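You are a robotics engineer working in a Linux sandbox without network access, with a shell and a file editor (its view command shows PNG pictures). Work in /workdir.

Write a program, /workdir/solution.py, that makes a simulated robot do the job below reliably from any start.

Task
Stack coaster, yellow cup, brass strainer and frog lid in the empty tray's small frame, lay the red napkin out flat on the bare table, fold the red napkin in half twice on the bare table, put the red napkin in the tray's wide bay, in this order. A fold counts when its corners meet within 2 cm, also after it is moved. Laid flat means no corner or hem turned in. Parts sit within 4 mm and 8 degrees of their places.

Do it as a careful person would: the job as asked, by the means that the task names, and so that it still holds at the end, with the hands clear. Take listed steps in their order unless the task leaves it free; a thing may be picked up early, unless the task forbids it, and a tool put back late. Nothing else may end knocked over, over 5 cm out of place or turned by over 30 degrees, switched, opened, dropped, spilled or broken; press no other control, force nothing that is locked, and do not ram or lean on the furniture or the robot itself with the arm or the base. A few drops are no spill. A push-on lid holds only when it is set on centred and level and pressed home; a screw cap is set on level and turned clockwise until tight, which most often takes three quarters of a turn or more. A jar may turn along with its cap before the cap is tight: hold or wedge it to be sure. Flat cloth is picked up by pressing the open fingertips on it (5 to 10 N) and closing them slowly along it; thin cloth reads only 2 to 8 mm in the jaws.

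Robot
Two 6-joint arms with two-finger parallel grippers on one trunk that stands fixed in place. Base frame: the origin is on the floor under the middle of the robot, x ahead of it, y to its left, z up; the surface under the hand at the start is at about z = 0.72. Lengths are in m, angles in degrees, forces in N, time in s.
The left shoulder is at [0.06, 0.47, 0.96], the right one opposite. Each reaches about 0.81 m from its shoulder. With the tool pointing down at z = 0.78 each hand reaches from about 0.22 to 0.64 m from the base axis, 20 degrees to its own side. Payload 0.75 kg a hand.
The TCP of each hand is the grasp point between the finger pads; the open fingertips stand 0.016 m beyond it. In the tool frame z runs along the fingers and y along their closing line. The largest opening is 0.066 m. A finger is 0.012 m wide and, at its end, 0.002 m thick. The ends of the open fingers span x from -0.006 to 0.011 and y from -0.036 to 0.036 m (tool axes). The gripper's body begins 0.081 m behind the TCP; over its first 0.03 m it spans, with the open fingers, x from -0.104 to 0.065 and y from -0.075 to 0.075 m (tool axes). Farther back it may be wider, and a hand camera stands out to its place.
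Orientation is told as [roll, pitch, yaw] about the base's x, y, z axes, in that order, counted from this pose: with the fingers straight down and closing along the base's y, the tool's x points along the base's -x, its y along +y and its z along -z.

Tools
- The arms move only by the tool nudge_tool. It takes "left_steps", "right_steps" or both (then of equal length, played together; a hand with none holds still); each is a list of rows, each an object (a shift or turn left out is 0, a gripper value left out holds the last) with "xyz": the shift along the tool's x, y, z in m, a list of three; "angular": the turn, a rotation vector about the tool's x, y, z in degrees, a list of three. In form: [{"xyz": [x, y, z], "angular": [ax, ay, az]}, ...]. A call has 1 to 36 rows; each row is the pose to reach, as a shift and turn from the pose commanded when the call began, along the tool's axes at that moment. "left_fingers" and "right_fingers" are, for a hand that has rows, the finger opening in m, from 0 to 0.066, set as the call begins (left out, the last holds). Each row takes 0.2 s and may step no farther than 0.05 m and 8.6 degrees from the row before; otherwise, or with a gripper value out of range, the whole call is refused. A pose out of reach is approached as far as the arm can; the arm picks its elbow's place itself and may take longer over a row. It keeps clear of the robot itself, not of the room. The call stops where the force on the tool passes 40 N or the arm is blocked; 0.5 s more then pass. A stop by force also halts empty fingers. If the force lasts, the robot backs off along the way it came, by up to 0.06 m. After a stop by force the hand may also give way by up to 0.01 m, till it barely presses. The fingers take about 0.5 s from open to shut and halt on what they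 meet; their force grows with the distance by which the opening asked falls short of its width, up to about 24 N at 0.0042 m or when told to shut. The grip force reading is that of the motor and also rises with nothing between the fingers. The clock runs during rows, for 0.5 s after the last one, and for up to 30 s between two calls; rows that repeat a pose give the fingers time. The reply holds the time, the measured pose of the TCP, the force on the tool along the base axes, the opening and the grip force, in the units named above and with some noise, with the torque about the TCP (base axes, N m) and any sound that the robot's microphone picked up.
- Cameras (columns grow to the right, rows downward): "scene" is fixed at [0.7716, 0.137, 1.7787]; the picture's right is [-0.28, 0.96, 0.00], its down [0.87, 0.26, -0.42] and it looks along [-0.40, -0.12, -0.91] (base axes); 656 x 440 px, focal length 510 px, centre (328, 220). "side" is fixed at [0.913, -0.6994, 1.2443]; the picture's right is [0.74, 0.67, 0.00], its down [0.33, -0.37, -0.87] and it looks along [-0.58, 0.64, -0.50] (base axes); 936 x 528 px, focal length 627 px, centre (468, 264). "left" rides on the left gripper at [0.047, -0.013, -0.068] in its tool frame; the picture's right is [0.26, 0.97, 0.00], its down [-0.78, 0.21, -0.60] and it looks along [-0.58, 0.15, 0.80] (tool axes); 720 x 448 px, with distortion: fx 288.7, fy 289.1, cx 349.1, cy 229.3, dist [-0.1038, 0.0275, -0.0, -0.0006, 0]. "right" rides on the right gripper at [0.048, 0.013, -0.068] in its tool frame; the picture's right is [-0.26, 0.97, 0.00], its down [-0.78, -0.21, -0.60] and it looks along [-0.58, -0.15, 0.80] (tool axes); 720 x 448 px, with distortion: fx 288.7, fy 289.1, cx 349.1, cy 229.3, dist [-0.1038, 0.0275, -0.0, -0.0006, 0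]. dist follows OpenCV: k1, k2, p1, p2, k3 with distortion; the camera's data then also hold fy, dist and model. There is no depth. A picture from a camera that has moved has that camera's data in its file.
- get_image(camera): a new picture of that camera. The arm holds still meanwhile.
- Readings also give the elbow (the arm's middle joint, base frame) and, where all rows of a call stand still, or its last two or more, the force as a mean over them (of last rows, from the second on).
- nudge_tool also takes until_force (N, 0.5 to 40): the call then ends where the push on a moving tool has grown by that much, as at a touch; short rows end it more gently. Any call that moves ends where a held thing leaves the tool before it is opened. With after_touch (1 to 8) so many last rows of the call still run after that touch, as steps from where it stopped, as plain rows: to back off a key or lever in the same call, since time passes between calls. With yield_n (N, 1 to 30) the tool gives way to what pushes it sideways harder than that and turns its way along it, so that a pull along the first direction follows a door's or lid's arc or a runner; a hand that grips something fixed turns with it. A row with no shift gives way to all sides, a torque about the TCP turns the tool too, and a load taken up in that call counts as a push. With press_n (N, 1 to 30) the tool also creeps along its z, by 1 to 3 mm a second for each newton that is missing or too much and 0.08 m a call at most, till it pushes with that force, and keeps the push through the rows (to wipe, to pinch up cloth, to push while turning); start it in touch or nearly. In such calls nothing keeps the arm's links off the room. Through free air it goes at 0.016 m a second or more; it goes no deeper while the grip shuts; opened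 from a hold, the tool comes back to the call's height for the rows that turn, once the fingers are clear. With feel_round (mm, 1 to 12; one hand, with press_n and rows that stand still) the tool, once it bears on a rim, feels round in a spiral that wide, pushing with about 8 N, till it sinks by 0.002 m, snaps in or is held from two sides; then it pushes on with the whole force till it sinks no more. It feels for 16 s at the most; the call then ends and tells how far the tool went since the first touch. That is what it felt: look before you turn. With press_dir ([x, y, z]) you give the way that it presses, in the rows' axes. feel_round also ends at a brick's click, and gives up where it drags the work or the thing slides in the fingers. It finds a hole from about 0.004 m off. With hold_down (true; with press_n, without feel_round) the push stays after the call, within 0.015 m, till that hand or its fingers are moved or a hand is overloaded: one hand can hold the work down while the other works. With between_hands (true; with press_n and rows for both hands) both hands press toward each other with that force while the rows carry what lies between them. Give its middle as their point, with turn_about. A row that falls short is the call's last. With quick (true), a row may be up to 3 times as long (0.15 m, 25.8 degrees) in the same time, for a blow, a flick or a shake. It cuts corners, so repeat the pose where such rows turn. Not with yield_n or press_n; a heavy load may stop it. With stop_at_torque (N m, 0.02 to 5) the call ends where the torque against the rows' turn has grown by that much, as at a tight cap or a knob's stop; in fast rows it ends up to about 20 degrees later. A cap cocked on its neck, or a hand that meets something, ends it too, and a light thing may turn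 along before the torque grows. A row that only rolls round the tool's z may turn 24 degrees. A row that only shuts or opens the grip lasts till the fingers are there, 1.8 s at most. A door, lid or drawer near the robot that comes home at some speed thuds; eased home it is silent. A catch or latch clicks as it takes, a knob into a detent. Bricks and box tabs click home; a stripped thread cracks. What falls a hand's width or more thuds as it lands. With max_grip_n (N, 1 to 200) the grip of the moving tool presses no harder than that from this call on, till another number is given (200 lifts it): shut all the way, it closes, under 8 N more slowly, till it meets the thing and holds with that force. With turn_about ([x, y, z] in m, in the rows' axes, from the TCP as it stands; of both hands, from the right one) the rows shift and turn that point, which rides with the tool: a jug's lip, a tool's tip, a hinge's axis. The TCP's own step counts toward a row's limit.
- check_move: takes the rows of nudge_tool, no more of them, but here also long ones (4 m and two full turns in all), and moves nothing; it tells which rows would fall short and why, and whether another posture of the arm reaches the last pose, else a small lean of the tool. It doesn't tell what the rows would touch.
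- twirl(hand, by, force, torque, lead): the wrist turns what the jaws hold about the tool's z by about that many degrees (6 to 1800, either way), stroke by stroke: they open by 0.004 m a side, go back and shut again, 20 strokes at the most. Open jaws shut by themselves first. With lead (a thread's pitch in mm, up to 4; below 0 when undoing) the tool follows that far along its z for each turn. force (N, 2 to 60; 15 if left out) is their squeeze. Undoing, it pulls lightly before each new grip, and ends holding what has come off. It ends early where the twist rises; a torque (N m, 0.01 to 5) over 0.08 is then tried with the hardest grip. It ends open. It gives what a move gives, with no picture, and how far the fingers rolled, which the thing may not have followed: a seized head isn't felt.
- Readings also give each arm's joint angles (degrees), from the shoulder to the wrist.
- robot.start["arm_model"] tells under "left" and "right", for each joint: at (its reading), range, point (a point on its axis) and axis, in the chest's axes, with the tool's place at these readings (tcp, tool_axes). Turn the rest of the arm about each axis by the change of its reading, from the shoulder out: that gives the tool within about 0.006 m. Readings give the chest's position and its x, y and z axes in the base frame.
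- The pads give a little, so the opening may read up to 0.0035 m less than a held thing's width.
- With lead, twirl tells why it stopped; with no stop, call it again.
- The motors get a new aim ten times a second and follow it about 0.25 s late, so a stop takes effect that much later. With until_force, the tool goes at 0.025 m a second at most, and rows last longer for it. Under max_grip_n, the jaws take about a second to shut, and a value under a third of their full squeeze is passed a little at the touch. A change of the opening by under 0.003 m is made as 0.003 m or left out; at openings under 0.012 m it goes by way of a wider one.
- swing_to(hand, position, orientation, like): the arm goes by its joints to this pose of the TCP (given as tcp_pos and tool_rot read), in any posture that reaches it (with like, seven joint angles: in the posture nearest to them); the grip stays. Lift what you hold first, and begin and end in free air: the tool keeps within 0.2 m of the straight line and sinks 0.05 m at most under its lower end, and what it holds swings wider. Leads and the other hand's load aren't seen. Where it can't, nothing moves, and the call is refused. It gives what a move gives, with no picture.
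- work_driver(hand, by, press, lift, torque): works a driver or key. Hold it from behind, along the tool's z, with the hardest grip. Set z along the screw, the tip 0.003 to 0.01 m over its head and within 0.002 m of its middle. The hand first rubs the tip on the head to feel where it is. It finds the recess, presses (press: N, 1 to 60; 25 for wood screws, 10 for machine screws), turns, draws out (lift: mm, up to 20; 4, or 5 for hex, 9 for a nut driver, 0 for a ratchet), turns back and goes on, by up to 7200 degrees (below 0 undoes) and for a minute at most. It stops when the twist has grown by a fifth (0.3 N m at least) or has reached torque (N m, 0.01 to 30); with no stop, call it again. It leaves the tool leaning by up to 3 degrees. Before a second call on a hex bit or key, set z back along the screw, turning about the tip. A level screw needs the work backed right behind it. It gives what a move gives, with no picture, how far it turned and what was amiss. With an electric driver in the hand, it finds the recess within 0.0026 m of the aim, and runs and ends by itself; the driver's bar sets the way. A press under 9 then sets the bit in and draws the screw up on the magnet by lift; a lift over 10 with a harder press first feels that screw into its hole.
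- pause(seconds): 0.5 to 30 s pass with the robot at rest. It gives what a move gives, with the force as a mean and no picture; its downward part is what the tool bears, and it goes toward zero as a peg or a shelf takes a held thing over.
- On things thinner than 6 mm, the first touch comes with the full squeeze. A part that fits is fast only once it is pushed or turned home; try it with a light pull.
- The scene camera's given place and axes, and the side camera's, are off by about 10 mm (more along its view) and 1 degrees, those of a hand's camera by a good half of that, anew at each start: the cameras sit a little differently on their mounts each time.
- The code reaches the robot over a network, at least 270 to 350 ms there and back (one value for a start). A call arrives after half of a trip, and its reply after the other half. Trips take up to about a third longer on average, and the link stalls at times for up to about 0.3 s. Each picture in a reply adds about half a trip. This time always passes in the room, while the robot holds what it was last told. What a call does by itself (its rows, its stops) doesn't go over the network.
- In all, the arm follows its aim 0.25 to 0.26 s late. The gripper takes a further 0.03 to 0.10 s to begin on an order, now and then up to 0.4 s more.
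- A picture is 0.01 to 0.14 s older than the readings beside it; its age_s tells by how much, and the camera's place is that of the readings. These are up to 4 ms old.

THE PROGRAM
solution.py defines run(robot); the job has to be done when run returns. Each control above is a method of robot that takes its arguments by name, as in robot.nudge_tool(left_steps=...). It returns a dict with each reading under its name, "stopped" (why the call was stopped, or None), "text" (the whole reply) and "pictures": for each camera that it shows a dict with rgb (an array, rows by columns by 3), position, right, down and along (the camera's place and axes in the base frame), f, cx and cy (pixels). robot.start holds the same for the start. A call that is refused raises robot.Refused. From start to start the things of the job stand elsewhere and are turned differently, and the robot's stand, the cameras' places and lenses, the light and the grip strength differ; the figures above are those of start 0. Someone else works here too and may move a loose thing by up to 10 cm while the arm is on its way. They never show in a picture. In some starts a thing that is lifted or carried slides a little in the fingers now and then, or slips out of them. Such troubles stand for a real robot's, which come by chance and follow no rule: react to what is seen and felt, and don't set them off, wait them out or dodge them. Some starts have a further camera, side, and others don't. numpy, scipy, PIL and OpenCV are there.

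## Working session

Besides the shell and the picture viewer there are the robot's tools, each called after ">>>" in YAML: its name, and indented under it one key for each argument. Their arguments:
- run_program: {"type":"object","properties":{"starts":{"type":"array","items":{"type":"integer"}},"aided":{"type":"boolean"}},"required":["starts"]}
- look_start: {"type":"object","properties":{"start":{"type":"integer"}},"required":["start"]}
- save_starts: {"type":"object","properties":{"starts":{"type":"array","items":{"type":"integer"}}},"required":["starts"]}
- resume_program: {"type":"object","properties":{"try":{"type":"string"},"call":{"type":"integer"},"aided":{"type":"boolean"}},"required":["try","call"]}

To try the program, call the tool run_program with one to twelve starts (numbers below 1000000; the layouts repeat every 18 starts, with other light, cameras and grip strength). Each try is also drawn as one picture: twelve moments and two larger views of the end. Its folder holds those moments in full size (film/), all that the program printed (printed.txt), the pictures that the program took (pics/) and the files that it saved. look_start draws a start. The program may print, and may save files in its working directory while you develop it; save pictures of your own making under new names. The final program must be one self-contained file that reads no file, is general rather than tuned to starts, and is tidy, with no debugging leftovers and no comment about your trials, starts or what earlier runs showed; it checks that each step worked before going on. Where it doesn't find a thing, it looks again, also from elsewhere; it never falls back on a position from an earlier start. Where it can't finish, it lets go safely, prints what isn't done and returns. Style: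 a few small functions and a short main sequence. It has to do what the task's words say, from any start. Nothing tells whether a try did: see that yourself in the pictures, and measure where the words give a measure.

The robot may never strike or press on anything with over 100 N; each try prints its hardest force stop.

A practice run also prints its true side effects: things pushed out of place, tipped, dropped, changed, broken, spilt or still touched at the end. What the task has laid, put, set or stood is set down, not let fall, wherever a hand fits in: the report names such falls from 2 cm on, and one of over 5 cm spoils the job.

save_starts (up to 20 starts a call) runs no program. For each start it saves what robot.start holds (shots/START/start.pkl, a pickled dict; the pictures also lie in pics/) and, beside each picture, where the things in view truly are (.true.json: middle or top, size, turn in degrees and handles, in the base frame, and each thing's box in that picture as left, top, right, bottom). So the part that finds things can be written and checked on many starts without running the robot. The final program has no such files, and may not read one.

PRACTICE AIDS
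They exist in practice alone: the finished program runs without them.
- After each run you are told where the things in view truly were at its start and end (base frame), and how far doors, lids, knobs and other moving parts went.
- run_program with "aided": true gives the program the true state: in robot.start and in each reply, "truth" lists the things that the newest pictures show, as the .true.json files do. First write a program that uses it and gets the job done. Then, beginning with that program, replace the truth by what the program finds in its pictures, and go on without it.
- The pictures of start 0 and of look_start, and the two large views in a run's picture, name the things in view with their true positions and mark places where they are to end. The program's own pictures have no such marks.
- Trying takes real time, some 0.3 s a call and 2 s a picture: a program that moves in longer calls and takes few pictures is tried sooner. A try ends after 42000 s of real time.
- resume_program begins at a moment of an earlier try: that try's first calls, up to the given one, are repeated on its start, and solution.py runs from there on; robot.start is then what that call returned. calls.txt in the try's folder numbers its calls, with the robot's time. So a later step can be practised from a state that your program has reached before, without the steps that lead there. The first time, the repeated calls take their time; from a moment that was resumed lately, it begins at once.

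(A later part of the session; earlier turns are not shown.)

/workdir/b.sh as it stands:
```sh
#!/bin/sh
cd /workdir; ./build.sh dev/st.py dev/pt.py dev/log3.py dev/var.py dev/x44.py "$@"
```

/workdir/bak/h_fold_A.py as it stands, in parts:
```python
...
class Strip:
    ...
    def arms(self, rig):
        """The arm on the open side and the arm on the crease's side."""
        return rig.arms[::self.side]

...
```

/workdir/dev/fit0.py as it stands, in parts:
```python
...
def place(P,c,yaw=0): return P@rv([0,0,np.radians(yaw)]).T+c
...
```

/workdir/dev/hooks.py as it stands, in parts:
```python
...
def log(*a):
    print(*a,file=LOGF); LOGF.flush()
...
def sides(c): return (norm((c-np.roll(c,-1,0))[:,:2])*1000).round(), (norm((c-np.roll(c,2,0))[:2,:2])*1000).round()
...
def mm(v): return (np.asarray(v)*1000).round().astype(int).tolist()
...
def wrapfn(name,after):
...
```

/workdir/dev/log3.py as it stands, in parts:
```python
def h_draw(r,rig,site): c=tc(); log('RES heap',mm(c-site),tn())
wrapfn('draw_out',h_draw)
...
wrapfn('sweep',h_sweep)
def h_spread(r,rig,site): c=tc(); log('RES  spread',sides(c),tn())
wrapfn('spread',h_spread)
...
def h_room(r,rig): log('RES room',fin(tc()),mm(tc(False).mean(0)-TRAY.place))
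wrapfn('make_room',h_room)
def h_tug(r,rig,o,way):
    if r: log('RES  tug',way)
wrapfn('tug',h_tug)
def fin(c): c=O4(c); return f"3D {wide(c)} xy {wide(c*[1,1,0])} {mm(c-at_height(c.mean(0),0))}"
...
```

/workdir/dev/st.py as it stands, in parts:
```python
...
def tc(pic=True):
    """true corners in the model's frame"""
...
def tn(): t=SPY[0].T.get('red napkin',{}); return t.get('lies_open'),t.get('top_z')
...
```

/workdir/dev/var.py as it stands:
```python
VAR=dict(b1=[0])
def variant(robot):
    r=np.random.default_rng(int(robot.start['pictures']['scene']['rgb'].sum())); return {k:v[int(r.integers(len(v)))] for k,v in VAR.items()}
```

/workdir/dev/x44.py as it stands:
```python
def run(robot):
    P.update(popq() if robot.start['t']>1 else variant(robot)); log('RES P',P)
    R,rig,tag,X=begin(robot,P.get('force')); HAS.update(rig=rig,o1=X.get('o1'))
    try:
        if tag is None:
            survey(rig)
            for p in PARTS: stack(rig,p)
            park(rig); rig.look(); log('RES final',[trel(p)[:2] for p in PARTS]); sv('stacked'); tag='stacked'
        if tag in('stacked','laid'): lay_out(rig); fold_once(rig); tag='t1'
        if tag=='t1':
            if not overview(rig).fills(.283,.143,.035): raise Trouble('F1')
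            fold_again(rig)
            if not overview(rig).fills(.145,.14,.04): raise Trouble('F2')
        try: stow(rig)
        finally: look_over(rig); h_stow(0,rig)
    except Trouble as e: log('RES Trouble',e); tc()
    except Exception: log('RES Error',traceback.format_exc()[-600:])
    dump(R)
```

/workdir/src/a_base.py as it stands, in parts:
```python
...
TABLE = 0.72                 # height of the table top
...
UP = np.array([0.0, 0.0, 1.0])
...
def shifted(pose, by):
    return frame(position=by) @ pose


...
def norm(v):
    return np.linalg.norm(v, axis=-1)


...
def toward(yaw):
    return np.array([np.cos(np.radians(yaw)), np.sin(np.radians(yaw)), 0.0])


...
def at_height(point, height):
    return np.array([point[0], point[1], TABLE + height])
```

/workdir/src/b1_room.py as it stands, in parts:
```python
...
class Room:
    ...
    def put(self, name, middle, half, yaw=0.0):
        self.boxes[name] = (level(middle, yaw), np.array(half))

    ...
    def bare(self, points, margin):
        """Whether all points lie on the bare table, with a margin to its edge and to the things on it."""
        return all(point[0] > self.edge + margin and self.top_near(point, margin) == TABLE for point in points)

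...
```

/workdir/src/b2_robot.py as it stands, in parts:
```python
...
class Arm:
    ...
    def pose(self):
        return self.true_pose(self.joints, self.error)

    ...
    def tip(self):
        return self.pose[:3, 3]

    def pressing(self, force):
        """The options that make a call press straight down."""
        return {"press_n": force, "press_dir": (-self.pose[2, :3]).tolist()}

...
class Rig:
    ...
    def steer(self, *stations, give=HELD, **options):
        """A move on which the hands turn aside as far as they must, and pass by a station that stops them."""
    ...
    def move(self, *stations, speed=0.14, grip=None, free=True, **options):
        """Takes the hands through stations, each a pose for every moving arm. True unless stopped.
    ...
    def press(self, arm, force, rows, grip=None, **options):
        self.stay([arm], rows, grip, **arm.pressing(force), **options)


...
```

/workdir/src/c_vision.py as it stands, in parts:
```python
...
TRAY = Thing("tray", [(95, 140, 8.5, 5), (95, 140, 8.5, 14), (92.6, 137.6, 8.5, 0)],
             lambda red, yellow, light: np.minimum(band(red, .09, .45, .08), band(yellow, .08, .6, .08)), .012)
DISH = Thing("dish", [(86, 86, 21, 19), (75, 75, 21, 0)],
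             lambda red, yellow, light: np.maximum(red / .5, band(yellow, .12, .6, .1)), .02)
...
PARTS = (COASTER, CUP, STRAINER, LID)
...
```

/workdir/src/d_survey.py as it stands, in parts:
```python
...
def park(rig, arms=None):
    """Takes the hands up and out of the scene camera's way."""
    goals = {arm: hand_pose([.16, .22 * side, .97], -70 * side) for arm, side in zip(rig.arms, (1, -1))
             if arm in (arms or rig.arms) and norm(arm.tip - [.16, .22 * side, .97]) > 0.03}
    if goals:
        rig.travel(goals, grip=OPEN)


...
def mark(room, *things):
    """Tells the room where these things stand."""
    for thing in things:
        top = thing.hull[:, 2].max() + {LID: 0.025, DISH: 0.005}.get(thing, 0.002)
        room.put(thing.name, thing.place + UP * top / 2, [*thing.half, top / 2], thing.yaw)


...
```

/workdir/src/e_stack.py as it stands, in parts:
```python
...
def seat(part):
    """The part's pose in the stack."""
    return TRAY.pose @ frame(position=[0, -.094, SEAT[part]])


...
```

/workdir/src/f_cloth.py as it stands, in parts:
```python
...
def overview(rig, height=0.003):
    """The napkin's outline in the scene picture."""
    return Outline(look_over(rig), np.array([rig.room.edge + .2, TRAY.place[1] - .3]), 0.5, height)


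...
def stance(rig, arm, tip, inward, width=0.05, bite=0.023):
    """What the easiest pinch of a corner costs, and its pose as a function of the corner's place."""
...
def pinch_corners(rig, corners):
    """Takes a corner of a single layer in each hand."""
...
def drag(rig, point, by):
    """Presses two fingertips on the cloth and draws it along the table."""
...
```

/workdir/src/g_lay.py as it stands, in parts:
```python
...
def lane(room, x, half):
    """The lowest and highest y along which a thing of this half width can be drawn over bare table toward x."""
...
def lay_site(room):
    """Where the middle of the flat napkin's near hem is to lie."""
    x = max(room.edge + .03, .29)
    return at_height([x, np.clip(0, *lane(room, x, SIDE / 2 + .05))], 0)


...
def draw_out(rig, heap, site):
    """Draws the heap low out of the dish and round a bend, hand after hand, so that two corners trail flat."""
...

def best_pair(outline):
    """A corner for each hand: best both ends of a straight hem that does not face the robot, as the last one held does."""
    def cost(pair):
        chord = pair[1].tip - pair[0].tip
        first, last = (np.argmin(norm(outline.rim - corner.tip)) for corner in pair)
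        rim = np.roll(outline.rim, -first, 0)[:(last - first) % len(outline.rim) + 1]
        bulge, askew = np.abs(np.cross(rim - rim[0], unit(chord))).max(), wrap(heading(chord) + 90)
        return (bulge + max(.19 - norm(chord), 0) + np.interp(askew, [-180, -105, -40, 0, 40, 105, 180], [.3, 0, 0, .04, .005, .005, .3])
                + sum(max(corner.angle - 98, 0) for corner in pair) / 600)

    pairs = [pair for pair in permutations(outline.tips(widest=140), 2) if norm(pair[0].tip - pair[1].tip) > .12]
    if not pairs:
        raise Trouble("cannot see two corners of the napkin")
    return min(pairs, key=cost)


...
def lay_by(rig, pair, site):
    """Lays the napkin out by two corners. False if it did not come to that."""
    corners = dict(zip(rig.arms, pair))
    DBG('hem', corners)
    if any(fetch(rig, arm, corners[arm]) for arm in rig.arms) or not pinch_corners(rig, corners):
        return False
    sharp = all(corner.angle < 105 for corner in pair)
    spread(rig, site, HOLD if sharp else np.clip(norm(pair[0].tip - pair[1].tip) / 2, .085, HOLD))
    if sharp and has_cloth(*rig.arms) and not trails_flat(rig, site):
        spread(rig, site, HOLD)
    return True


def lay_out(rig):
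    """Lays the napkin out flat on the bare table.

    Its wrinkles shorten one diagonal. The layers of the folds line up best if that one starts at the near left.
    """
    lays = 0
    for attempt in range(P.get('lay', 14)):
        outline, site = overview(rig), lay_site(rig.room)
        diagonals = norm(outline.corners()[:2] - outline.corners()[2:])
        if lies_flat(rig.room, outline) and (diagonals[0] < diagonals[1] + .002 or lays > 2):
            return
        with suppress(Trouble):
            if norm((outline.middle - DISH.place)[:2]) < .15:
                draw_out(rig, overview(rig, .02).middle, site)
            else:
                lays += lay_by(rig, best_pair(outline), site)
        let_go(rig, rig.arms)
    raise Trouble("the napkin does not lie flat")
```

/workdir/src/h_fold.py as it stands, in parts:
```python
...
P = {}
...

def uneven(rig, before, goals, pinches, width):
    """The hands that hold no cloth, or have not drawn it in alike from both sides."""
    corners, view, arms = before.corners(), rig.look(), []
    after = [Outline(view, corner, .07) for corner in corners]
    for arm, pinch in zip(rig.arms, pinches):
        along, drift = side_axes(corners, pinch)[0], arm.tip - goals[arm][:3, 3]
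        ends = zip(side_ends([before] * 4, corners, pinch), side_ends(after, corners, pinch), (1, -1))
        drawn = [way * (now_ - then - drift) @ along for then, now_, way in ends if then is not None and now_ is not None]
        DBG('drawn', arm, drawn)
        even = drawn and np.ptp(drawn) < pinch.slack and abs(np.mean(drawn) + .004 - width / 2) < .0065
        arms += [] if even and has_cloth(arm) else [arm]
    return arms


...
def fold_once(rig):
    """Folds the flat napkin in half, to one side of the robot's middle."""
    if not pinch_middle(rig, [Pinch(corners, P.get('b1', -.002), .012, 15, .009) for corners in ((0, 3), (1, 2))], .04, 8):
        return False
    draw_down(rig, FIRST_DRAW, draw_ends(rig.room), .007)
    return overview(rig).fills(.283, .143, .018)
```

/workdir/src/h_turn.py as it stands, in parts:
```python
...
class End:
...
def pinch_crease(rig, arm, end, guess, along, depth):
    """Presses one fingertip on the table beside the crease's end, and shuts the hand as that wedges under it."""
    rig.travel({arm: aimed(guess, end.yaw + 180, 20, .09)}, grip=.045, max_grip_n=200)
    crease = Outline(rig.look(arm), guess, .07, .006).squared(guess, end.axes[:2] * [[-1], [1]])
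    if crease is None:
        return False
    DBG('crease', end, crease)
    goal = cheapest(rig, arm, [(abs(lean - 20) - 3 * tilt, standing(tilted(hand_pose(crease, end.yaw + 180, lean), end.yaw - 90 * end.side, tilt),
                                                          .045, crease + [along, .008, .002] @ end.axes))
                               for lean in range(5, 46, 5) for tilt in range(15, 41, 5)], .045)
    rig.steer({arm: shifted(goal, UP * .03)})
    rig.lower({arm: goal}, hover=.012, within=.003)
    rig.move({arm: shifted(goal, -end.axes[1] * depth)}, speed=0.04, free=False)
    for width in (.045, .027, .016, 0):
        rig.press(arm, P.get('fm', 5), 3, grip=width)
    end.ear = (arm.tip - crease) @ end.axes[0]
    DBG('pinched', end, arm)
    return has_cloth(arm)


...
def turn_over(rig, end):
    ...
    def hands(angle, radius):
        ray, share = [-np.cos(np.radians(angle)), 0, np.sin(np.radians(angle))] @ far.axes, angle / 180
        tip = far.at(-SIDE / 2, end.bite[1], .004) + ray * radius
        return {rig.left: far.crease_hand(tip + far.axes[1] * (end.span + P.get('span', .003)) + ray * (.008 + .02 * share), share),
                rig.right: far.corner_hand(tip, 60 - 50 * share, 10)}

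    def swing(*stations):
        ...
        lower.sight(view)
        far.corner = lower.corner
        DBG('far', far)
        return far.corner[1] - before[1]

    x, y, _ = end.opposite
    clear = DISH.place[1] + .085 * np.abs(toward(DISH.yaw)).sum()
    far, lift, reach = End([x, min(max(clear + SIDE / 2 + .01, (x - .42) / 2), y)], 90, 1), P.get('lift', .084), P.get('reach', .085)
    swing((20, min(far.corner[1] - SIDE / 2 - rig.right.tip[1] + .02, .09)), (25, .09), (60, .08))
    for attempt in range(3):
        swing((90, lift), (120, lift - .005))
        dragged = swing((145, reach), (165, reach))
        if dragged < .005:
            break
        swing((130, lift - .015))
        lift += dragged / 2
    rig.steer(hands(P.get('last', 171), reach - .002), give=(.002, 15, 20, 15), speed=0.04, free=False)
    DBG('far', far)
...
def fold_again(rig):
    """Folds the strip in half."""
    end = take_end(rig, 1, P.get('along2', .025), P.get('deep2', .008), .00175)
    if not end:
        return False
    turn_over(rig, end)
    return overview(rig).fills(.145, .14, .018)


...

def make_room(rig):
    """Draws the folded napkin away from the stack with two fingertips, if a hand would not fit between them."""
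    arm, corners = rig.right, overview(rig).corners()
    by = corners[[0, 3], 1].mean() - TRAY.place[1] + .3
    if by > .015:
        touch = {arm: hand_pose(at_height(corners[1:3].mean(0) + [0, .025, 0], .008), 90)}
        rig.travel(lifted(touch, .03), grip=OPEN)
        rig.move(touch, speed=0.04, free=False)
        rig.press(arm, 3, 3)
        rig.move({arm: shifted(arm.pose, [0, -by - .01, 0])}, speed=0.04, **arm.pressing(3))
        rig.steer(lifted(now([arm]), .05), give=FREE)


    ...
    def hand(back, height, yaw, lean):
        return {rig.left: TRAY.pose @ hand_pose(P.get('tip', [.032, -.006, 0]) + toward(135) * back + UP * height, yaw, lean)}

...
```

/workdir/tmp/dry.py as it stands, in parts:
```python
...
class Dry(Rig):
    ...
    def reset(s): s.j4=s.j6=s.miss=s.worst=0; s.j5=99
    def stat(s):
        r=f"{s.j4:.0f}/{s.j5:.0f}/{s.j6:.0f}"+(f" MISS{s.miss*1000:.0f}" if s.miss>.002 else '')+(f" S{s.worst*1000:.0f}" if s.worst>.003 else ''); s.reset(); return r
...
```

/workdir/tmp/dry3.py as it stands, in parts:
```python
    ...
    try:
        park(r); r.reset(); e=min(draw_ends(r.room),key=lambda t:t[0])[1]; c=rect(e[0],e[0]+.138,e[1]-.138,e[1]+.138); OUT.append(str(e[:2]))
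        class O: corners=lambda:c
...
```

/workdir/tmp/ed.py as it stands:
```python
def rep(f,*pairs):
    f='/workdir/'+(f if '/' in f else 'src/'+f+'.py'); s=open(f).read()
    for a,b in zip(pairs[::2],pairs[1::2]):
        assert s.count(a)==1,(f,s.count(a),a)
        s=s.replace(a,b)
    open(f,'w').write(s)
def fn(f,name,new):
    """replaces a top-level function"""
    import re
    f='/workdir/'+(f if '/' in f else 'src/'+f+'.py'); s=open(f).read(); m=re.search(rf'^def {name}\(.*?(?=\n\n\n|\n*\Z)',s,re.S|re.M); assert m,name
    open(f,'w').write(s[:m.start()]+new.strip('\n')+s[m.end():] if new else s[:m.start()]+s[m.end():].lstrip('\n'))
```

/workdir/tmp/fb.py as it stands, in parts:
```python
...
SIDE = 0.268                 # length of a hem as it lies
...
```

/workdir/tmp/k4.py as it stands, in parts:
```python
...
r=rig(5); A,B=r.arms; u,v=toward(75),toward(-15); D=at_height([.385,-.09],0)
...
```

```bash
cd /workdir/tmp && python3 - <<'E'
from ed import *
fn('g_lay','fetch','''
def handy(rig, arm, tip, inward, margin=.012, cost=110):
    """Whether a hand can pinch a corner there."""
    return rig.room.bare([tip], margin) and stance(rig, arm, tip, inward)[0] < cost


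def fetch(rig, arm, tip, inward):
    """Draws a corner into the reach of the hand that is to pinch it."""
    shifts = [toward(way) * by for way in range(0, 360, 30) for by in (.04, .08, .12, .16)]
    for shift in sorted(shifts, key=lambda shift: norm(tip + shift - arm.shoulder) + 2 * norm(shift)):
        if handy(rig, arm, tip + shift, inward, .03, 80):
            return drag(rig, tip + toward(inward) * .035, shift)
''')
rep('g_lay','def best_pair(outline):','def best_pair(rig, outline):',
'''                + sum(max(corner.angle - 98, 0) for corner in pair) / 600)''',
'''                + sum(max(angle - 98, 0) / 600 - .02 * handy(rig, arm, tip, inward) for arm, (tip, inward, angle) in zip(rig.arms, pair)))''',
'best_pair(outline), site','best_pair(rig, outline), site',
'''    if any(fetch(rig, arm, corners[arm]) for arm in rig.arms) or not pinch_corners(rig, corners):
''','''    for arm, (tip, inward, _) in corners.items():
        if not handy(rig, arm, tip, inward):
            fetch(rig, arm, tip, inward)
            return False
    if not pinch_corners(rig, corners):
''')
rep('h_fold',"abs(np.mean(drawn) + .004 - width / 2) < .0065","abs(np.mean(drawn) - .014) < .0065",
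"def uneven(rig, before, goals, pinches, width)","def uneven(rig, before, goals, pinches)","goals, pinches, width)\n            if","goals, pinches)\n            if",
"(1, 2))], .04, 8)","(1, 2))], P.get('w1', .034), 8)")
fn('h_fold','draw_ends','''
def draw_ends(rig):
    """Points where the draw can end, each with a cost: best with a gap to the dish, and in reach of the left hand."""
    x = max(rig.room.edge + .016, .305)
    low, high = lane(rig.room, x, SIDE / 2 + .012)
    ends = [at_height([x + ahead, aside], 0)
            for aside in np.linspace(max(low, -.1), max(min(high, .12), low), 13) for ahead in (0, .012, .025)]
    return [(abs(end[1] - max(.045, low + .07)) + abs(end[0] - .33) + 4 * max(norm((end - rig.left.shoulder)[:2]) - .55, 0), end)
            for end in ends]
''')
rep('h_fold','draw_ends(rig.room), .007','draw_ends(rig), .007')
rep('h_turn','''    for width in (.045, .027, .016, 0):
        rig.press(arm, P.get('fm', 5), 3, grip=width)
''','''    for width in (.045, .027, .016, 0):
        sunk = {arm: shifted(arm.pose, UP * (width - arm.width) / 2 * abs(arm.pose[2, 1]) * P.get('sink', .7))}
        rig.move(sunk, sunk, sunk, grip=width, **arm.pressing(P.get('fm', 5)))
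''',
'''    swing((20, min(far.corner[1] - SIDE / 2 - rig.right.tip[1] + .02, .09)), (25, .09), (60, .08))
''','''    first = hands(25, .09)
    ahead = far.axes[0] * max(rig.right.tip[1] - first[rig.right][1, 3] - .02, 0)
    rig.steer({arm: shifted(first[arm], ahead) for arm in rig.arms}, give=(.002, 15, 20, 15), speed=0.06)
    swing((25, .09), (60, .08))
''',
"P.get('deep2', .008), .00175)","P.get('deep2', .008), 0)")
fn('h_turn','make_room','''
def make_room(rig):
    """Draws the folded napkin away from the stack, if a hand would not fit between them."""
    corners = overview(rig).corners()
    by = corners[[0, 3], 1].mean() - TRAY.place[1] + .3
    if by > .015:
        drag(rig, corners[1:3].mean(0) + [0, .035, 0], toward(-90) * by)
''')
rep('tmp/dry3.py','draw_ends(r.room)','draw_ends(r)')
rep('dev/log3.py','''def h_tug(r,rig,o,way):
    if r: log('RES  tug',way)
wrapfn('tug',h_tug)''','''def h_drag(r,rig,p,by): c0=tc(False); log('RES  drag',mm(p[:2]),mm(by[:2]),mm(tc()-c0))
wrapfn('drag',h_drag)''','def h_draw(r,rig,site)','def h_draw(r,rig,heap,site)','def h_spread(r,rig,site)','def h_spread(r,rig,site,half)',"log('RES  spread',sides(c),tn())","log('RES  spread',*sides(c),mm(c[:,2]-TABLE),tn(),half,[a.width for a in rig.arms])")
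E
cd .. && time python3 tmp/dry3.py 0 2 6 9 10 14 16
```

```text
0 [0.33  0.027] | pin hd-90 t40>-32 | sli hd-26 t58>96 | sli | sli | far | far | far | far | off | 
    y0.009 | pin hd-270 t36>17 | sli hd26 t58>-96 | sli | sli | up | lay | lay | lay | off
2 [0.373 0.042] | pin hd-90 t44>-30 | sli hd-26 t58>92 | sli | sli | far | far | far | far | off | 
    y0.030 | pin hd-270 t42>23 | sli hd26 t58>-92 | sli | sli | up | lay | lay | lay | off
6 [0.33  0.024] | pin hd-90 t40>-32 | sli hd-24 t54>96 | sli | sli | far | far | far | far | off | 
    y0.009 | pin hd-270 t36>17 | sli hd26 t58>-96 | sli | sli | up | lay | lay | lay | off
9 [ 0.305 -0.073] | pin hd-90 t45>-54 | sli hd-24 t54>92 | sli | sli | far | far | far | far | off | 
    y-0.004 | pin hd-270 t30>10 | sli hd24 t54>-96 | sli | sli | up | lay | lay | lay | off
10 [ 0.305 -0.075] | pin hd-90 t45>-54 | sli hd-24 t54>92 | sli | sli | far | far | far | far | off | 
    y-0.004 | pin hd-270 t30>10 | sli hd24 t54>-96 | sli | sli | up | lay | lay | lay | off
14 [0.33  0.114] | pin hd-90 t38>-25 | sli hd-24 t54>96 | sli | sli | far | far | far | far | off | 
    y0.017 | pin hd-270 t38>25 | sli hd26 t58>-96 | sli | sli | up | lay | lay | lay | off
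16 [ 0.305 -0.026] | pin hd-90 t36>-36 | sli hd-24 t54>96 | sli | sli | far | far | far | far | off | 
    y-0.004 | pin hd-270 t31>19 | sli hd26 t63>-109 | sli | sli | up | lay | lay | lay | off
real	0m11.798s
user	0m11.701s
sys	0m0.076s
```

```bash
cd /workdir && sed -i '1s/.*/VAR=dict(b1=[-.001],w1=[.031,.035],lay=[9])/' dev/var.py && cat > tmp/dry4.py <<'E'
import sys,os; sys.path.insert(0,'tmp')
import lib
from dry import *
lib.still_there=still_there
for n in map(int,sys.argv[1:] or range(18)):
    r=Dry(n); o=[]
    for p in PARTS: p.put(seat(p)); mark(r.room,p)
    lg=let_go
    def spy(rig,arms,*a): o.append(arms[0].side[0]+str(arms[0].tip[:2].round(2))+r.stat()); lg(rig,arms,*a)
    lib.let_go=spy
    try:
        park(r); r.reset(); s=lay_site(r.room); draw_out(r,DISH.place,s); o.append('site'+str(s[:2]))
        for a,t,i in ((r.right,s+[0,.134,0],-45),(r.left,s+[.268,.134,0],-135),(r.left,s+[0,-.134,0],45),(r.right,s+[.268,-.134,0],135)):
            if handy(r,a,t,i): o.append('ok'); continue
            dr=drag
            def sd(rig,p,by): o.append(str((by[:2]*100).round().astype(int))); dr(rig,p,by)
            lib.drag=sd; k=len(o); fetch(r,a,t,i); lib.drag=dr; park(r)
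            if len(o)==k: o.append('NONE')
        o.append(r.stat())
    except Trouble as e: o.append(str(e)+r.stat())
    print(n,' | '.join(o))
E
python3 tmp/dry4.py && ./b.sh
```

```text
0 r[0.42 0.02]13/39/77 | site[ 0.29  -0.011] | ok | ok | [0 4] | ok | 1/43/4
1 r[0.42 0.02]13/42/78 | site[0.29  0.008] | [ 0 -4] | ok | [0 4] | ok | 1/43/4
2 r[0.46 0.08]16/37/80 | l[0.52 0.05]16/38/96 | site[0.387 0.016] | NONE | [-7  4] | [ 8 14] | [-12   0] | 14/18/94
3 r[0.41 0.1 ]14/38/72 | l[0.47 0.08]14/39/97 | site[0.337 0.059] | NONE | ok | ok | [-12   0] | 16/18/94
4 r[ 0.42 -0.01]13/41/77 | site[ 0.29  -0.014] | ok | ok | [0 4] | ok | 0/42/4
5 r[0.42 0.06]12/40/68 | site[0.29  0.027] | [ 0 -8] | ok | ok | ok | 2/41/7
6 r[0.42 0.02]13/42/80 | site[ 0.29  -0.005] | [-2 -3] | ok | [-2  3] | ok | 1/44/6
7 r[0.42 0.02]10/49/63 | site[0.29  0.014] | [ 0 -4] | ok | ok | ok | 1/43/4
8 r[ 0.42 -0.03]13/43/88 | site[ 0.29  -0.013] | ok | ok | [0 4] | ok | 0/43/5
9 r[ 0.42 -0.08]13/41/89 | site[ 0.29  -0.104] | ok | [-4  7] | [ 0 16] | ok | 4/19/14
10 r[ 0.42 -0.08]14/39/86 | site[ 0.29  -0.109] | ok | [-4  7] | [ 0 16] | ok | 4/19/14
11 r[0.36 0.15]15/30/57 | l[0.42 0.13]15/31/101 | site[0.29  0.107] | [  0 -16] | ok | ok | [-8  0] | 12/19/98
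12 r[0.51 0.05]17/32/54 | l[0.52 0.13]18/33/104 | site[0.387 0.098] | NONE | [-3  2] | ok | NONE | 10/26/100
13 r[0.36 0.15]15/30/72 | l[0.42 0.13]14/31/101 | site[0.29 0.09] | [  0 -12] | ok | ok | [-8  0] | 12/20/97
14 r[0.36 0.15]14/33/58 | l[0.42 0.12]13/34/100 | site[0.29  0.081] | [  0 -12] | ok | ok | [-7 -4] | 12/19/97
15 r[0.41 0.1 ]14/38/66 | l[0.47 0.08]14/39/97 | site[0.337 0.052] | NONE | ok | ok | [-12   0] | 15/18/94
16 r[ 0.42 -0.03]13/42/86 | site[ 0.29  -0.064] | ok | [-3  2] | [ 0 12] | ok | 2/28/10
17 r[0.42 0.01]14/31/61 | site[0.29 0.  ] | [-2 -3] | ok | [-2  3] | ok | 1/44/6
2161 solution.py
```

```bash
cd /workdir && sed -i 's/inward, .03, 80)/inward, .02, 90)/' src/g_lay.py && python3 tmp/dry4.py 2 3 12 && ./b.sh
```

```text
2 r[0.46 0.08]16/37/80 | l[0.52 0.05]16/38/96 | site[0.387 0.016] | [  0 -12] | [-7  4] | [0 8] | [-7 -4] | 12/19/94
3 r[0.41 0.1 ]14/38/72 | l[0.47 0.08]14/39/97 | site[0.337 0.059] | [  0 -12] | ok | ok | [-8  0] | 11/19/94
12 r[0.51 0.05]17/32/54 | l[0.52 0.13]18/33/104 | site[0.387 0.098] | NONE | [-3  2] | ok | [-16   0] | 55/18/100 MISS71
2161 solution.py
```

>>> run_program:
  starts: [108,109,110,115,117,118,119,120,122,124,125,129]
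  aided: true

```text
start 108: the program ran to its end; ended at 727 s after 367 calls; force stops 0; side effects: none; picture: runs/208_start108/film.png
truly, at the start (base frame, m): wooden coaster middle [0.597, 0.286, 0.728], turned 164.0 degrees; yellow guest cup middle [0.587, 0.156, 0.745], turned 103.0 degrees; brass strainer middle [0.428, 0.124, 0.736], turned 94.0 degrees; frog lid middle [0.366, 0.035, 0.737], turned -45.0 degrees; red napkin middle [0.399, -0.296, 0.738], its own corners [[0.318, -0.228, 0.749], [0.323, -0.365, 0.748], [0.481, -0.365, 0.725], [0.466, -0.215, 0.73]], 31% lying open; bare table top [0.493, 0.04, 0.72], turned -90.0 degrees; tray's wide bay top [0.385, 0.364, 0.726], turned -90.0 degrees; bamboo dish middle [0.401, -0.297, 0.731], turned -86.0 degrees; guest tray middle [0.385, 0.32, 0.728], turned -90.0 degrees; box lid middle [0.62, -0.53, 0.806], turned -85.0 degrees
truly, at the end (base frame, m): wooden coaster middle [0.385, 0.224, 0.734], turned -90.0 degrees; yellow guest cup middle [0.386, 0.223, 0.765], turned 127.0 degrees; brass strainer middle [0.386, 0.224, 0.784], turned 102.0 degrees; frog lid middle [0.387, 0.223, 0.811], turned 11.0 degrees; red napkin middle [0.342, 0.033, 0.728], its own corners [[0.334, 0.109, 0.722], [0.327, 0.082, 0.728], [0.292, -0.138, 0.721], [0.497, -0.003, 0.723]], 54% lying open; bare table top [0.493, 0.04, 0.72], turned -90.0 degrees; tray's wide bay top [0.385, 0.364, 0.726], turned -90.0 degrees; bamboo dish middle [0.402, -0.297, 0.731], turned -86.0 degrees; guest tray middle [0.385, 0.32, 0.728], turned -90.0 degrees

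start 109: the program ran to its end; ended at 55 s after 25 calls; force stops 0; side effects: none; picture: runs/208_start109/film.png
truly, at the start (base frame, m): wooden coaster middle [0.575, 0.3, 0.728], turned -81.0 degrees; yellow guest cup middle [0.564, 0.193, 0.745], turned -87.0 degrees; brass strainer middle [0.48, 0.098, 0.736], turned -136.0 degrees; frog lid middle [0.374, 0.106, 0.737], turned -177.0 degrees; red napkin middle [0.407, -0.265, 0.738], its own corners [[0.317, -0.209, 0.749], [0.343, -0.345, 0.748], [0.499, -0.321, 0.725], [0.462, -0.175, 0.73]], 31% lying open; bare table top [0.493, 0.04, 0.72], turned -90.0 degrees; tray's wide bay top [0.385, 0.364, 0.726], turned -90.0 degrees; guest tray middle [0.385, 0.32, 0.728], turned -90.0 degrees; bamboo dish middle [0.41, -0.265, 0.731], turned -77.0 degrees; spare wooden slat middle [0.691, 0.385, 0.886], turned -90.0 degrees; white tea cup middle [0.702, 0.458, 0.872], turned 145.0 degrees
truly, at the end (base frame, m): wooden coaster middle [0.575, 0.3, 0.728], turned -81.0 degrees; yellow guest cup middle [0.564, 0.193, 0.745], turned -87.0 degrees; brass strainer middle [0.48, 0.098, 0.736], turned -136.0 degrees; frog lid middle [0.374, 0.106, 0.737], turned -177.0 degrees; red napkin middle [0.407, -0.265, 0.738], its own corners [[0.317, -0.209, 0.749], [0.343, -0.345, 0.748], [0.499, -0.321, 0.725], [0.462, -0.175, 0.73]], 31% lying open; bare table top [0.493, 0.04, 0.72], turned -90.0 degrees; tray's wide bay top [0.385, 0.364, 0.726], turned -90.0 degrees; bamboo dish middle [0.41, -0.265, 0.731], turned -77.0 degrees; guest tray middle [0.385, 0.32, 0.728], turned -90.0 degrees; box lid middle [0.62, -0.53, 0.806], turned -85.0 degrees; gift box middle [0.62, -0.53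, 0.768], turned -85.0 degrees; tea serving jug middle [0.813, -0.269, 0.764], turned -130.0 degrees; black tasting cup middle [0.824, -0.13, 0.756], turned 125.0 degrees; moss-glazed tasting cup middle [0.799, -0.031, 0.754], turned 150.0 degrees; spare wooden slat middle [0.691, 0.385, 0.886], turned -90.0 degrees; slop bowl middle [0.83, -0.45, 0.755], turned -90.0 degrees

start 110: the program ran to its end; ended at 52 s after 25 calls; force stops 0; side effects: none; picture: runs/208_start110/film.png
truly, at the start (base frame, m): wooden coaster middle [0.743, 0.305, 0.728], turned 52.0 degrees; yellow guest cup middle [0.667, 0.168, 0.745], turned 3.0 degrees; brass strainer middle [0.491, 0.064, 0.736], turned -88.0 degrees; frog lid middle [0.484, 0.175, 0.737], turned -159.0 degrees; red napkin middle [0.527, -0.272, 0.738], its own corners [[0.443, -0.208, 0.749], [0.455, -0.345, 0.748], [0.613, -0.337, 0.725], [0.591, -0.188, 0.73]], 31% lying open; bare table top [0.593, 0.09, 0.72], turned -90.0 degrees; tray's wide bay top [0.485, 0.414, 0.726], turned -90.0 degrees; bamboo dish middle [0.53, -0.273, 0.731], turned -83.0 degrees; guest tray middle [0.485, 0.37, 0.728], turned -90.0 degrees
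truly, at the end (base frame, m): wooden coaster middle [0.743, 0.305, 0.728], turned 52.0 degrees; yellow guest cup middle [0.667, 0.168, 0.745], turned 3.0 degrees; brass strainer middle [0.491, 0.064, 0.736], turned -88.0 degrees; frog lid middle [0.484, 0.175, 0.737], turned -159.0 degrees; red napkin middle [0.527, -0.272, 0.738], its own corners [[0.443, -0.208, 0.749], [0.455, -0.345, 0.748], [0.613, -0.337, 0.725], [0.591, -0.188, 0.73]], 31% lying open; bare table top [0.593, 0.09, 0.72], turned -90.0 degrees; tray's wide bay top [0.485, 0.414, 0.726], turned -90.0 degrees; bamboo dish middle [0.53, -0.273, 0.731], turned -83.0 degrees; box lid middle [0.72, -0.48, 0.806], turned -85.0 degrees; gift box middle [0.72, -0.48, 0.768], turned -85.0 degrees; guest tray middle [0.485, 0.37, 0.728], turned -90.0 degrees; tea serving jug middle [0.913, -0.219, 0.764], turned -130.0 degrees; slop bowl middle [0.93, -0.4, 0.755], turned -90.0 degrees; black tasting cup middle [0.924, -0.08, 0.756], turned 125.0 degrees

start 115: the program ran to its end; ended at 517 s after 249 calls; force stops 0; side effects: none; picture: runs/208_start115/film.png
truly, at the start (base frame, m): wooden coaster middle [0.594, 0.277, 0.728], turned -64.0 degrees; yellow guest cup middle [0.617, 0.148, 0.745], turned 167.0 degrees; brass strainer middle [0.501, 0.061, 0.736], turned 85.0 degrees; frog lid middle [0.324, 0.02, 0.737], turned 76.0 degrees; red napkin middle [0.499, -0.266, 0.738], its own corners [[0.482, -0.162, 0.749], [0.396, -0.269, 0.748], [0.516, -0.373, 0.725], [0.603, -0.25, 0.73]], 31% lying open; bare table top [0.493, 0.04, 0.72], turned -90.0 degrees; tray's wide bay top [0.385, 0.364, 0.726], turned -90.0 degrees; guest tray middle [0.385, 0.32,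 0.728], turned -90.0 degrees; bamboo dish middle [0.5, -0.269, 0.731], turned -127.0 degrees; spare wooden slat middle [0.692, 0.385, 0.886], turned -90.0 degrees
truly, at the end (base frame, m): wooden coaster middle [0.384, 0.224, 0.734], turned 90.0 degrees; yellow guest cup middle [0.384, 0.225, 0.765], turned 119.0 degrees; brass strainer middle [0.383, 0.225, 0.784], turned 97.0 degrees; frog lid middle [0.384, 0.226, 0.811], turned 115.0 degrees; red napkin middle [0.408, 0.013, 0.736], its own corners [[0.49, 0.053, 0.721], [0.421, -0.022, 0.72], [0.382, -0.108, 0.721], [0.475, 0.044, 0.721]], 30% lying open; bare table top [0.493, 0.04, 0.72], turned -90.0 degrees; tray's wide bay top [0.385, 0.364, 0.726], turned -90.0 degrees; guest tray middle [0.385, 0.32, 0.728], turned -90.0 degrees; bamboo dish middle [0.5, -0.269, 0.731], turned -127.0 degrees; moss-glazed tasting cup middle [0.799, -0.031, 0.754], turned 150.0 degrees; white-rimmed tasting cup middle [0.795, 0.153, 0.754], turned -160.0 degrees; wooden tea tray middle [0.815, 0.015, 0.73], turned -91.0 degrees; pitted tasting cup middle [0.827, 0.057, 0.756], turned 175.0 degrees; spare wooden slat middle [0.692, 0.385, 0.886], turned -90.0 degrees; black tasting cup middle [0.824, -0.13, 0.756], turned 125.0 degrees
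truly, parts that move: tea scale tare button slides from 0 (shut) to 2 (open) mm: -0 at the start, -0 to -0 on the way, -0 at the end

start 117: the program ran to its end; ended at 53 s after 26 calls; force stops 0; side effects: none; picture: runs/208_start117/film.png
truly, at the start (base frame, m): wooden coaster middle [0.688, 0.188, 0.728], turned -2.0 degrees; yellow guest cup middle [0.61, -0.067, 0.745], turned -25.0 degrees; brass strainer middle [0.486, -0.085, 0.736], turned -78.0 degrees; frog lid middle [0.357, -0.051, 0.737], turned 148.0 degrees; red napkin middle [0.455, -0.385, 0.738], its own corners [[0.391, -0.301, 0.749], [0.366, -0.436, 0.748], [0.521, -0.471, 0.725], [0.539, -0.322, 0.73]], 32% lying open; bare table top [0.493, -0.06, 0.72], turned -90.0 degrees; tray's wide bay top [0.385, 0.264, 0.726], turned -90.0 degrees; bamboo dish middle [0.458, -0.387, 0.731], turned -98.0 degrees; purple-banded tea cup middle [0.665, 0.435, 0.876], turned 171.0 degrees; wood-grain tea cup middle [0.711, 0.513, 0.87], turned 170.0 degrees; box lid middle [0.62, -0.63, 0.806], turned -85.0 degrees; koi mug middle [0.752, 0.474, 0.896], turned 145.0 degrees
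truly, at the end (base frame, m): wooden coaster middle [0.688, 0.188, 0.728], turned -2.0 degrees; yellow guest cup middle [0.61, -0.067, 0.745], turned -25.0 degrees; brass strainer middle [0.486, -0.085, 0.736], turned -78.0 degrees; frog lid middle [0.357, -0.051, 0.737], turned 148.0 degrees; red napkin middle [0.455, -0.385, 0.738], its own corners [[0.391, -0.301, 0.749], [0.366, -0.436, 0.748], [0.521, -0.471, 0.725], [0.539, -0.322, 0.73]], 32% lying open; bare table top [0.493, -0.06, 0.72], turned -90.0 degrees; tray's wide bay top [0.385, 0.264, 0.726], turned -90.0 degrees; bamboo dish middle [0.458, -0.387, 0.731], turned -98.0 degrees; box lid middle [0.62, -0.63, 0.806], turned -85.0 degrees; guest tray middle [0.385, 0.22, 0.728], turned -90.0 degrees; gift box middle [0.62, -0.63, 0.768], turned -85.0 degrees; tea serving jug middle [0.813, -0.369, 0.764], turned -130.0 degrees; black tasting cup middle [0.824, -0.23, 0.756], turned 125.0 degrees; slop bowl middle [0.83, -0.55, 0.755], turned -90.0 degrees; moss-glazed tasting cup middle [0.799, -0.131, 0.754], turned 150.0 degrees

start 118: the program ran to its end; ended at 50 s after 25 calls; force stops 0; side effects: none; picture: runs/208_start118/film.png
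truly, at the start (base frame, m): wooden coaster middle [0.609, 0.159, 0.728], turned -112.0 degrees; yellow guest cup middle [0.548, 0.054, 0.745], turned -56.0 degrees; brass strainer middle [0.45, -0.07, 0.736], turned -137.0 degrees; frog lid middle [0.358, -0.062, 0.737], turned 112.0 degrees; red napkin middle [0.438, -0.402, 0.738], its own corners [[0.39, -0.308, 0.749], [0.342, -0.437, 0.748], [0.489, -0.497, 0.725], [0.532, -0.353, 0.73]], 31% lying open; bare table top [0.493, -0.06, 0.72], turned -90.0 degrees; tray's wide bay top [0.385, 0.264, 0.726], turned -90.0 degrees; bamboo dish middle [0.441, -0.404, 0.731], turned -108.0 degrees; guest tray middle [0.385, 0.22, 0.728], turned -90.0 degrees; spare wooden slat middle [0.691, 0.285, 0.886], turned -90.0 degrees; box lid middle [0.62, -0.63, 0.806], turned -85.0 degrees
truly, at the end (base frame, m): wooden coaster middle [0.609, 0.159, 0.728], turned -112.0 degrees; yellow guest cup middle [0.548, 0.054, 0.745], turned -56.0 degrees; brass strainer middle [0.45, -0.07, 0.736], turned -137.0 degrees; frog lid middle [0.358, -0.062, 0.737], turned 112.0 degrees; red napkin middle [0.438, -0.402, 0.738], its own corners [[0.39, -0.308, 0.749], [0.342, -0.437, 0.748], [0.489, -0.497, 0.725], [0.532, -0.353, 0.73]], 31% lying open; bare table top [0.493, -0.06, 0.72], turned -90.0 degrees; tray's wide bay top [0.385, 0.264, 0.726], turned -90.0 degrees; bamboo dish middle [0.441, -0.404, 0.731], turned -108.0 degrees; box lid middle [0.62, -0.63, 0.806], turned -85.0 degrees; gift box middle [0.62, -0.63, 0.768], turned -85.0 degrees; guest tray middle [0.385, 0.22, 0.728], turned -90.0 degrees; tea serving jug middle [0.813, -0.369, 0.764], turned -130.0 degrees; slop bowl middle [0.83, -0.55, 0.755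], turned -90.0 degrees; black tasting cup middle [0.824, -0.23, 0.756], turned 125.0 degrees; rubber stamp middle [0.79, -0.71, 0.759], turned -90.0 degrees; receipt pad middle [0.63, -0.82, 0.723], turned -86.0 degrees

start 119: the program ran to its end; ended at 923 s after 486 calls; force stops 0; side effects: none; picture: runs/208_start119/film.png
truly, at the start (base frame, m): wooden coaster middle [0.56, 0.356, 0.728], turned -164.0 degrees; yellow guest cup middle [0.623, 0.19, 0.745], turned 65.0 degrees; brass strainer middle [0.452, 0.204, 0.736], turned 111.0 degrees; frog lid middle [0.376, 0.208, 0.737], turned -87.0 degrees; red napkin middle [0.473, -0.171, 0.738], its own corners [[0.427, -0.076, 0.749], [0.376, -0.204, 0.748], [0.52, -0.268, 0.725], [0.568, -0.125, 0.73]], 31% lying open; bare table top [0.493, 0.14, 0.72], turned -90.0 degrees; tray's wide bay top [0.385, 0.464, 0.726], turned -90.0 degrees; bamboo dish middle [0.475, -0.173, 0.731], turned -110.0 degrees; guest tray middle [0.385, 0.42, 0.728], turned -90.0 degrees
truly, at the end (base frame, m): wooden coaster middle [0.386, 0.326, 0.734], turned -90.0 degrees; yellow guest cup middle [0.385, 0.325, 0.765], turned 28.0 degrees; brass strainer middle [0.385, 0.327, 0.784], turned 121.0 degrees; frog lid middle [0.384, 0.327, 0.811], turned -61.0 degrees; red napkin middle [0.362, 0.054, 0.727], its own corners [[0.433, 0.047, 0.724], [0.423, 0.048, 0.722], [0.461, 0.004, 0.721], [0.458, 0.002, 0.721]], 30% lying open; bare table top [0.493, 0.14, 0.72], turned -90.0 degrees; tray's wide bay top [0.385, 0.464, 0.726], turned -90.0 degrees; guest tray middle [0.385, 0.42, 0.728], turned -90.0 degrees; bamboo dish middle [0.475, -0.173, 0.731], turned -110.0 degrees
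truly, parts that move: tea scale tare button slides from 0 (shut) to 2 (open) mm: -0 at the start, -0 to -0 on the way, -0 at the end

start 120: the program ran to its end; ended at 805 s after 453 calls; force stops 0; side effects: guest napkin on the floor; picture: runs/208_start120/film.png
truly, at the start (base frame, m): wooden coaster middle [0.642, 0.348, 0.728], turned 148.0 degrees; yellow guest cup middle [0.649, 0.216, 0.745], turned 34.0 degrees; brass strainer middle [0.412, 0.226, 0.736], turned 47.0 degrees; frog lid middle [0.557, 0.168, 0.737], turned 86.0 degrees; red napkin middle [0.606, -0.19, 0.738], its own corners [[0.508, -0.15, 0.749], [0.556, -0.28, 0.748], [0.706, -0.231, 0.725], [0.646, -0.093, 0.73]], 32% lying open; bare table top [0.593, 0.14, 0.72], turned -90.0 degrees; tray's wide bay top [0.485, 0.464, 0.726], turned -90.0 degrees; guest tray middle [0.485, 0.42, 0.728], turned -90.0 degrees; bamboo dish middle [0.609, -0.19, 0.731], turned -68.0 degrees
truly, at the end (base frame, m): wooden coaster middle [0.484, 0.325, 0.734], turned -90.0 degrees; yellow guest cup middle [0.484, 0.326, 0.765], turned 65.0 degrees; brass strainer middle [0.485, 0.326, 0.784], turned 63.0 degrees; frog lid middle [0.485, 0.325, 0.811], turned 118.0 degrees; red napkin middle [0.369, 0.07, 0.008], its own corners [[0.33, -0.052, 0.001], [0.383, -0.056, 0.002], [0.273, 0.17, 0.005], [0.363, 0.137, 0.018]], 38% lying open; bare table top [0.593, 0.14, 0.72], turned -90.0 degrees; tray's wide bay top [0.485, 0.463, 0.726], turned -90.0 degrees

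start 122: the program ran to its end; ended at 670 s after 329 calls; force stops 0; side effects: none; picture: runs/208_start122/film.png
truly, at the start (base frame, m): wooden coaster middle [0.545, 0.385, 0.728], turned -138.0 degrees; yellow guest cup middle [0.568, 0.152, 0.745], turned 175.0 degrees; brass strainer middle [0.452, 0.167, 0.736], turned -127.0 degrees; frog lid middle [0.362, 0.115, 0.737], turned -78.0 degrees; red napkin middle [0.384, -0.202, 0.738], its own corners [[0.315, -0.122, 0.749], [0.299, -0.259, 0.748], [0.456, -0.283, 0.725], [0.464, -0.133, 0.73]], 31% lying open; bare table top [0.493, 0.14, 0.72], turned -90.0 degrees; tray's wide bay top [0.385, 0.464, 0.726], turned -90.0 degrees; guest tray middle [0.385, 0.42, 0.728], turned -90.0 degrees; bamboo dish middle [0.387, -0.203, 0.731], turned -94.0 degrees; spare wooden slat middle [0.692, 0.485, 0.886], turned -90.0 degrees; white tea cup middle [0.702, 0.558, 0.872], turned 145.0 degrees
truly, at the end (base frame, m): wooden coaster middle [0.384, 0.325, 0.734], turned -90.0 degrees; yellow guest cup middle [0.384, 0.325, 0.765], turned 143.0 degrees; brass strainer middle [0.383, 0.324, 0.784], turned -114.0 degrees; frog lid middle [0.383, 0.325, 0.811], turned -43.0 degrees; red napkin middle [0.396, 0.089, 0.723], its own corners [[0.261, -0.047, 0.724], [0.512, -0.057, 0.721], [0.535, 0.22, 0.724], [0.273, 0.216, 0.733]], 93% lying open; bare table top [0.493, 0.14, 0.72], turned -90.0 degrees; tray's wide bay top [0.385, 0.464, 0.726], turned -90.0 degrees; bamboo dish middle [0.387, -0.203, 0.731], turned -94.0 degrees; guest tray middle [0.385, 0.42, 0.728], turned -90.0 degrees
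truly, parts that move: tea scale tare button slides from 0 (shut) to 2 (open) mm: -0 at the start, -0 to -0 on the way, -0 at the end

start 124: the program ran to its end; ended at 51 s after 25 calls; force stops 0; side effects: none; picture: runs/208_start124/film.png
truly, at the start (base frame, m): wooden coaster middle [0.504, 0.226, 0.728], turned 80.0 degrees; yellow guest cup middle [0.518, -0.031, 0.745], turned -127.0 degrees; brass strainer middle [0.461, 0.059, 0.736], turned -8.0 degrees; frog lid middle [0.292, 0.017, 0.737], turned 68.0 degrees; red napkin middle [0.444, -0.344, 0.738], its own corners [[0.369, -0.27, 0.749], [0.364, -0.408, 0.748], [0.522, -0.419, 0.725], [0.518, -0.268, 0.73]], 31% lying open; bare table top [0.443, -0.01, 0.72], turned -90.0 degrees; tray's wide bay top [0.335, 0.314, 0.726], turned -90.0 degrees; guest tray middle [0.335, 0.27, 0.728], turned -90.0 degrees; bamboo dish middle [0.447, -0.345, 0.731], turned -90.0 degrees; spare wooden slat middle [0.641, 0.335, 0.886], turned -90.0 degrees; white tea cup middle [0.652, 0.408, 0.872], turned 145.0 degrees
truly, at the end (base frame, m): wooden coaster middle [0.504, 0.226, 0.728], turned 80.0 degrees; yellow guest cup middle [0.518, -0.031, 0.745], turned -127.0 degrees; brass strainer middle [0.461, 0.059, 0.736], turned -8.0 degrees; frog lid middle [0.292, 0.017, 0.737], turned 68.0 degrees; red napkin middle [0.444, -0.344, 0.738], its own corners [[0.369, -0.27, 0.749], [0.364, -0.408, 0.748], [0.522, -0.419, 0.725], [0.518, -0.268, 0.73]], 31% lying open; bare table top [0.443, -0.01, 0.72], turned -90.0 degrees; tray's wide bay top [0.335, 0.314, 0.726], turned -90.0 degrees; bamboo dish middle [0.447, -0.345, 0.731], turned -90.0 degrees; guest tray middle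 [0.335, 0.27, 0.728], turned -90.0 degrees; box lid middle [0.57, -0.58, 0.806], turned -85.0 degrees; gift box middle [0.57, -0.58, 0.768], turned -85.0 degrees; tea serving jug middle [0.763, -0.319, 0.764], turned -130.0 degrees; black tasting cup middle [0.774, -0.18, 0.756], turned 125.0 degrees; slop bowl middle [0.78, -0.5, 0.755], turned -90.0 degrees; moss-glazed tasting cup middle [0.749, -0.081, 0.754], turned 150.0 degrees; rubber stamp middle [0.74, -0.66, 0.759], turned -90.0 degrees

start 125: the program ran to its end; ended at 748 s after 362 calls; force stops 0; side effects: none; picture: runs/208_start125/film.png
truly, at the start (base frame, m): wooden coaster middle [0.534, 0.303, 0.728], turned 107.0 degrees; yellow guest cup middle [0.534, 0.176, 0.745], turned 163.0 degrees; brass strainer middle [0.458, 0.067, 0.736], turned 55.0 degrees; frog lid middle [0.287, 0.162, 0.737], turned -83.0 degrees; red napkin middle [0.323, -0.311, 0.738], its own corners [[0.264, -0.223, 0.749], [0.231, -0.357, 0.748], [0.383, -0.4, 0.725], [0.41, -0.252, 0.73]], 31% lying open; bare table top [0.443, 0.09, 0.72], turned -90.0 degrees; tray's wide bay top [0.335, 0.414, 0.726], turned -90.0 degrees; guest tray middle [0.335, 0.37, 0.728], turned -90.0 degrees; bamboo dish middle [0.325, -0.312, 0.731], turned -102.0 degrees; spare wooden slat middle [0.642, 0.435, 0.886], turned -90.0 degrees; white-rimmed tasting cup middle [0.745, 0.203, 0.754], turned -160.0 degrees
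truly, at the end (base frame, m): wooden coaster middle [0.337, 0.275, 0.734], turned 90.0 degrees; yellow guest cup middle [0.336, 0.275, 0.765], turned 158.0 degrees; brass strainer middle [0.335, 0.275, 0.784], turned 68.0 degrees; frog lid middle [0.334, 0.275, 0.811], turned -45.0 degrees; red napkin middle [0.343, 0.021, 0.729], its own corners [[0.475, 0.026, 0.721], [0.289, 0.153, 0.726], [0.375, 0.028, 0.722], [0.266, -0.129, 0.725]], 42% lying open; bare table top [0.443, 0.09, 0.72], turned -90.0 degrees; tray's wide bay top [0.335, 0.414, 0.726], turned -90.0 degrees; bamboo dish middle [0.326, -0.312, 0.731], turned -102.0 degrees; guest tray middle [0.335, 0.37, 0.728], turned -90.0 degrees
truly, parts that move: tea scale tare button slides from 0 (shut) to 2 (open) mm: -0 at the start, -0 to -0 on the way, -0 at the end

start 129: the program ran to its end; ended at 650 s after 312 calls; force stops 0; side effects: none; picture: runs/208_start129/film.png
truly, at the start (base frame, m): wooden coaster middle [0.629, 0.334, 0.728], turned -34.0 degrees; yellow guest cup middle [0.627, 0.224, 0.745], turned -83.0 degrees; brass strainer middle [0.566, 0.04, 0.736], turned 46.0 degrees; frog lid middle [0.452, 0.105, 0.737], turned -124.0 degrees; red napkin middle [0.468, -0.21, 0.738], its own corners [[0.384, -0.147, 0.749], [0.396, -0.284, 0.748], [0.555, -0.275, 0.725], [0.531, -0.126, 0.73]], 31% lying open; bare table top [0.543, 0.09, 0.72], turned -90.0 degrees; tray's wide bay top [0.435, 0.414, 0.726], turned -90.0 degrees; bamboo dish middle [0.471, -0.211, 0.731], turned -82.0 degrees; guest tray middle [0.435, 0.37, 0.728], turned -90.0 degrees
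truly, at the end (base frame, m): wooden coaster middle [0.435, 0.275, 0.734], turned 90.0 degrees; yellow guest cup middle [0.434, 0.275, 0.765], turned -118.0 degrees; brass strainer middle [0.434, 0.274, 0.784], turned 98.0 degrees; frog lid middle [0.433, 0.275, 0.811], turned -99.0 degrees; red napkin middle [0.414, 0.086, 0.729], its own corners [[0.462, 0.217, 0.723], [0.42, 0.174, 0.721], [0.359, -0.046, 0.721], [0.5, -0.035, 0.721]], 49% lying open; bare table top [0.543, 0.09, 0.72], turned -90.0 degrees; tray's wide bay top [0.435, 0.414, 0.726], turned -90.0 degrees; guest tray middle [0.435, 0.37, 0.728], turned -90.0 degrees; bamboo dish middle [0.471, -0.211, 0.731], turned -82.0 degrees; spare wooden slat middle [0.742, 0.435, 0.886], turned -90.0 degrees; white-rimmed tasting cup middle [0.845, 0.203, 0.754], turned -160.0 degrees; white tea cup middle [0.752, 0.508, 0.872], turned 145.0 degrees; pitted tasting cup middle [0.877, 0.107, 0.756], turned 175.0 degrees; purple-banded tea cup middle [0.715, 0.585, 0.876], turned 171.0 degrees; moss-glazed tasting cup middle [0.849, 0.019, 0.754], turned 150.0 degrees
truly, parts that move: tea scale tare button slides from 0 (shut) to 2 (open) mm: -0 at the start, -0 to -0 on the way, -0 at the end
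```

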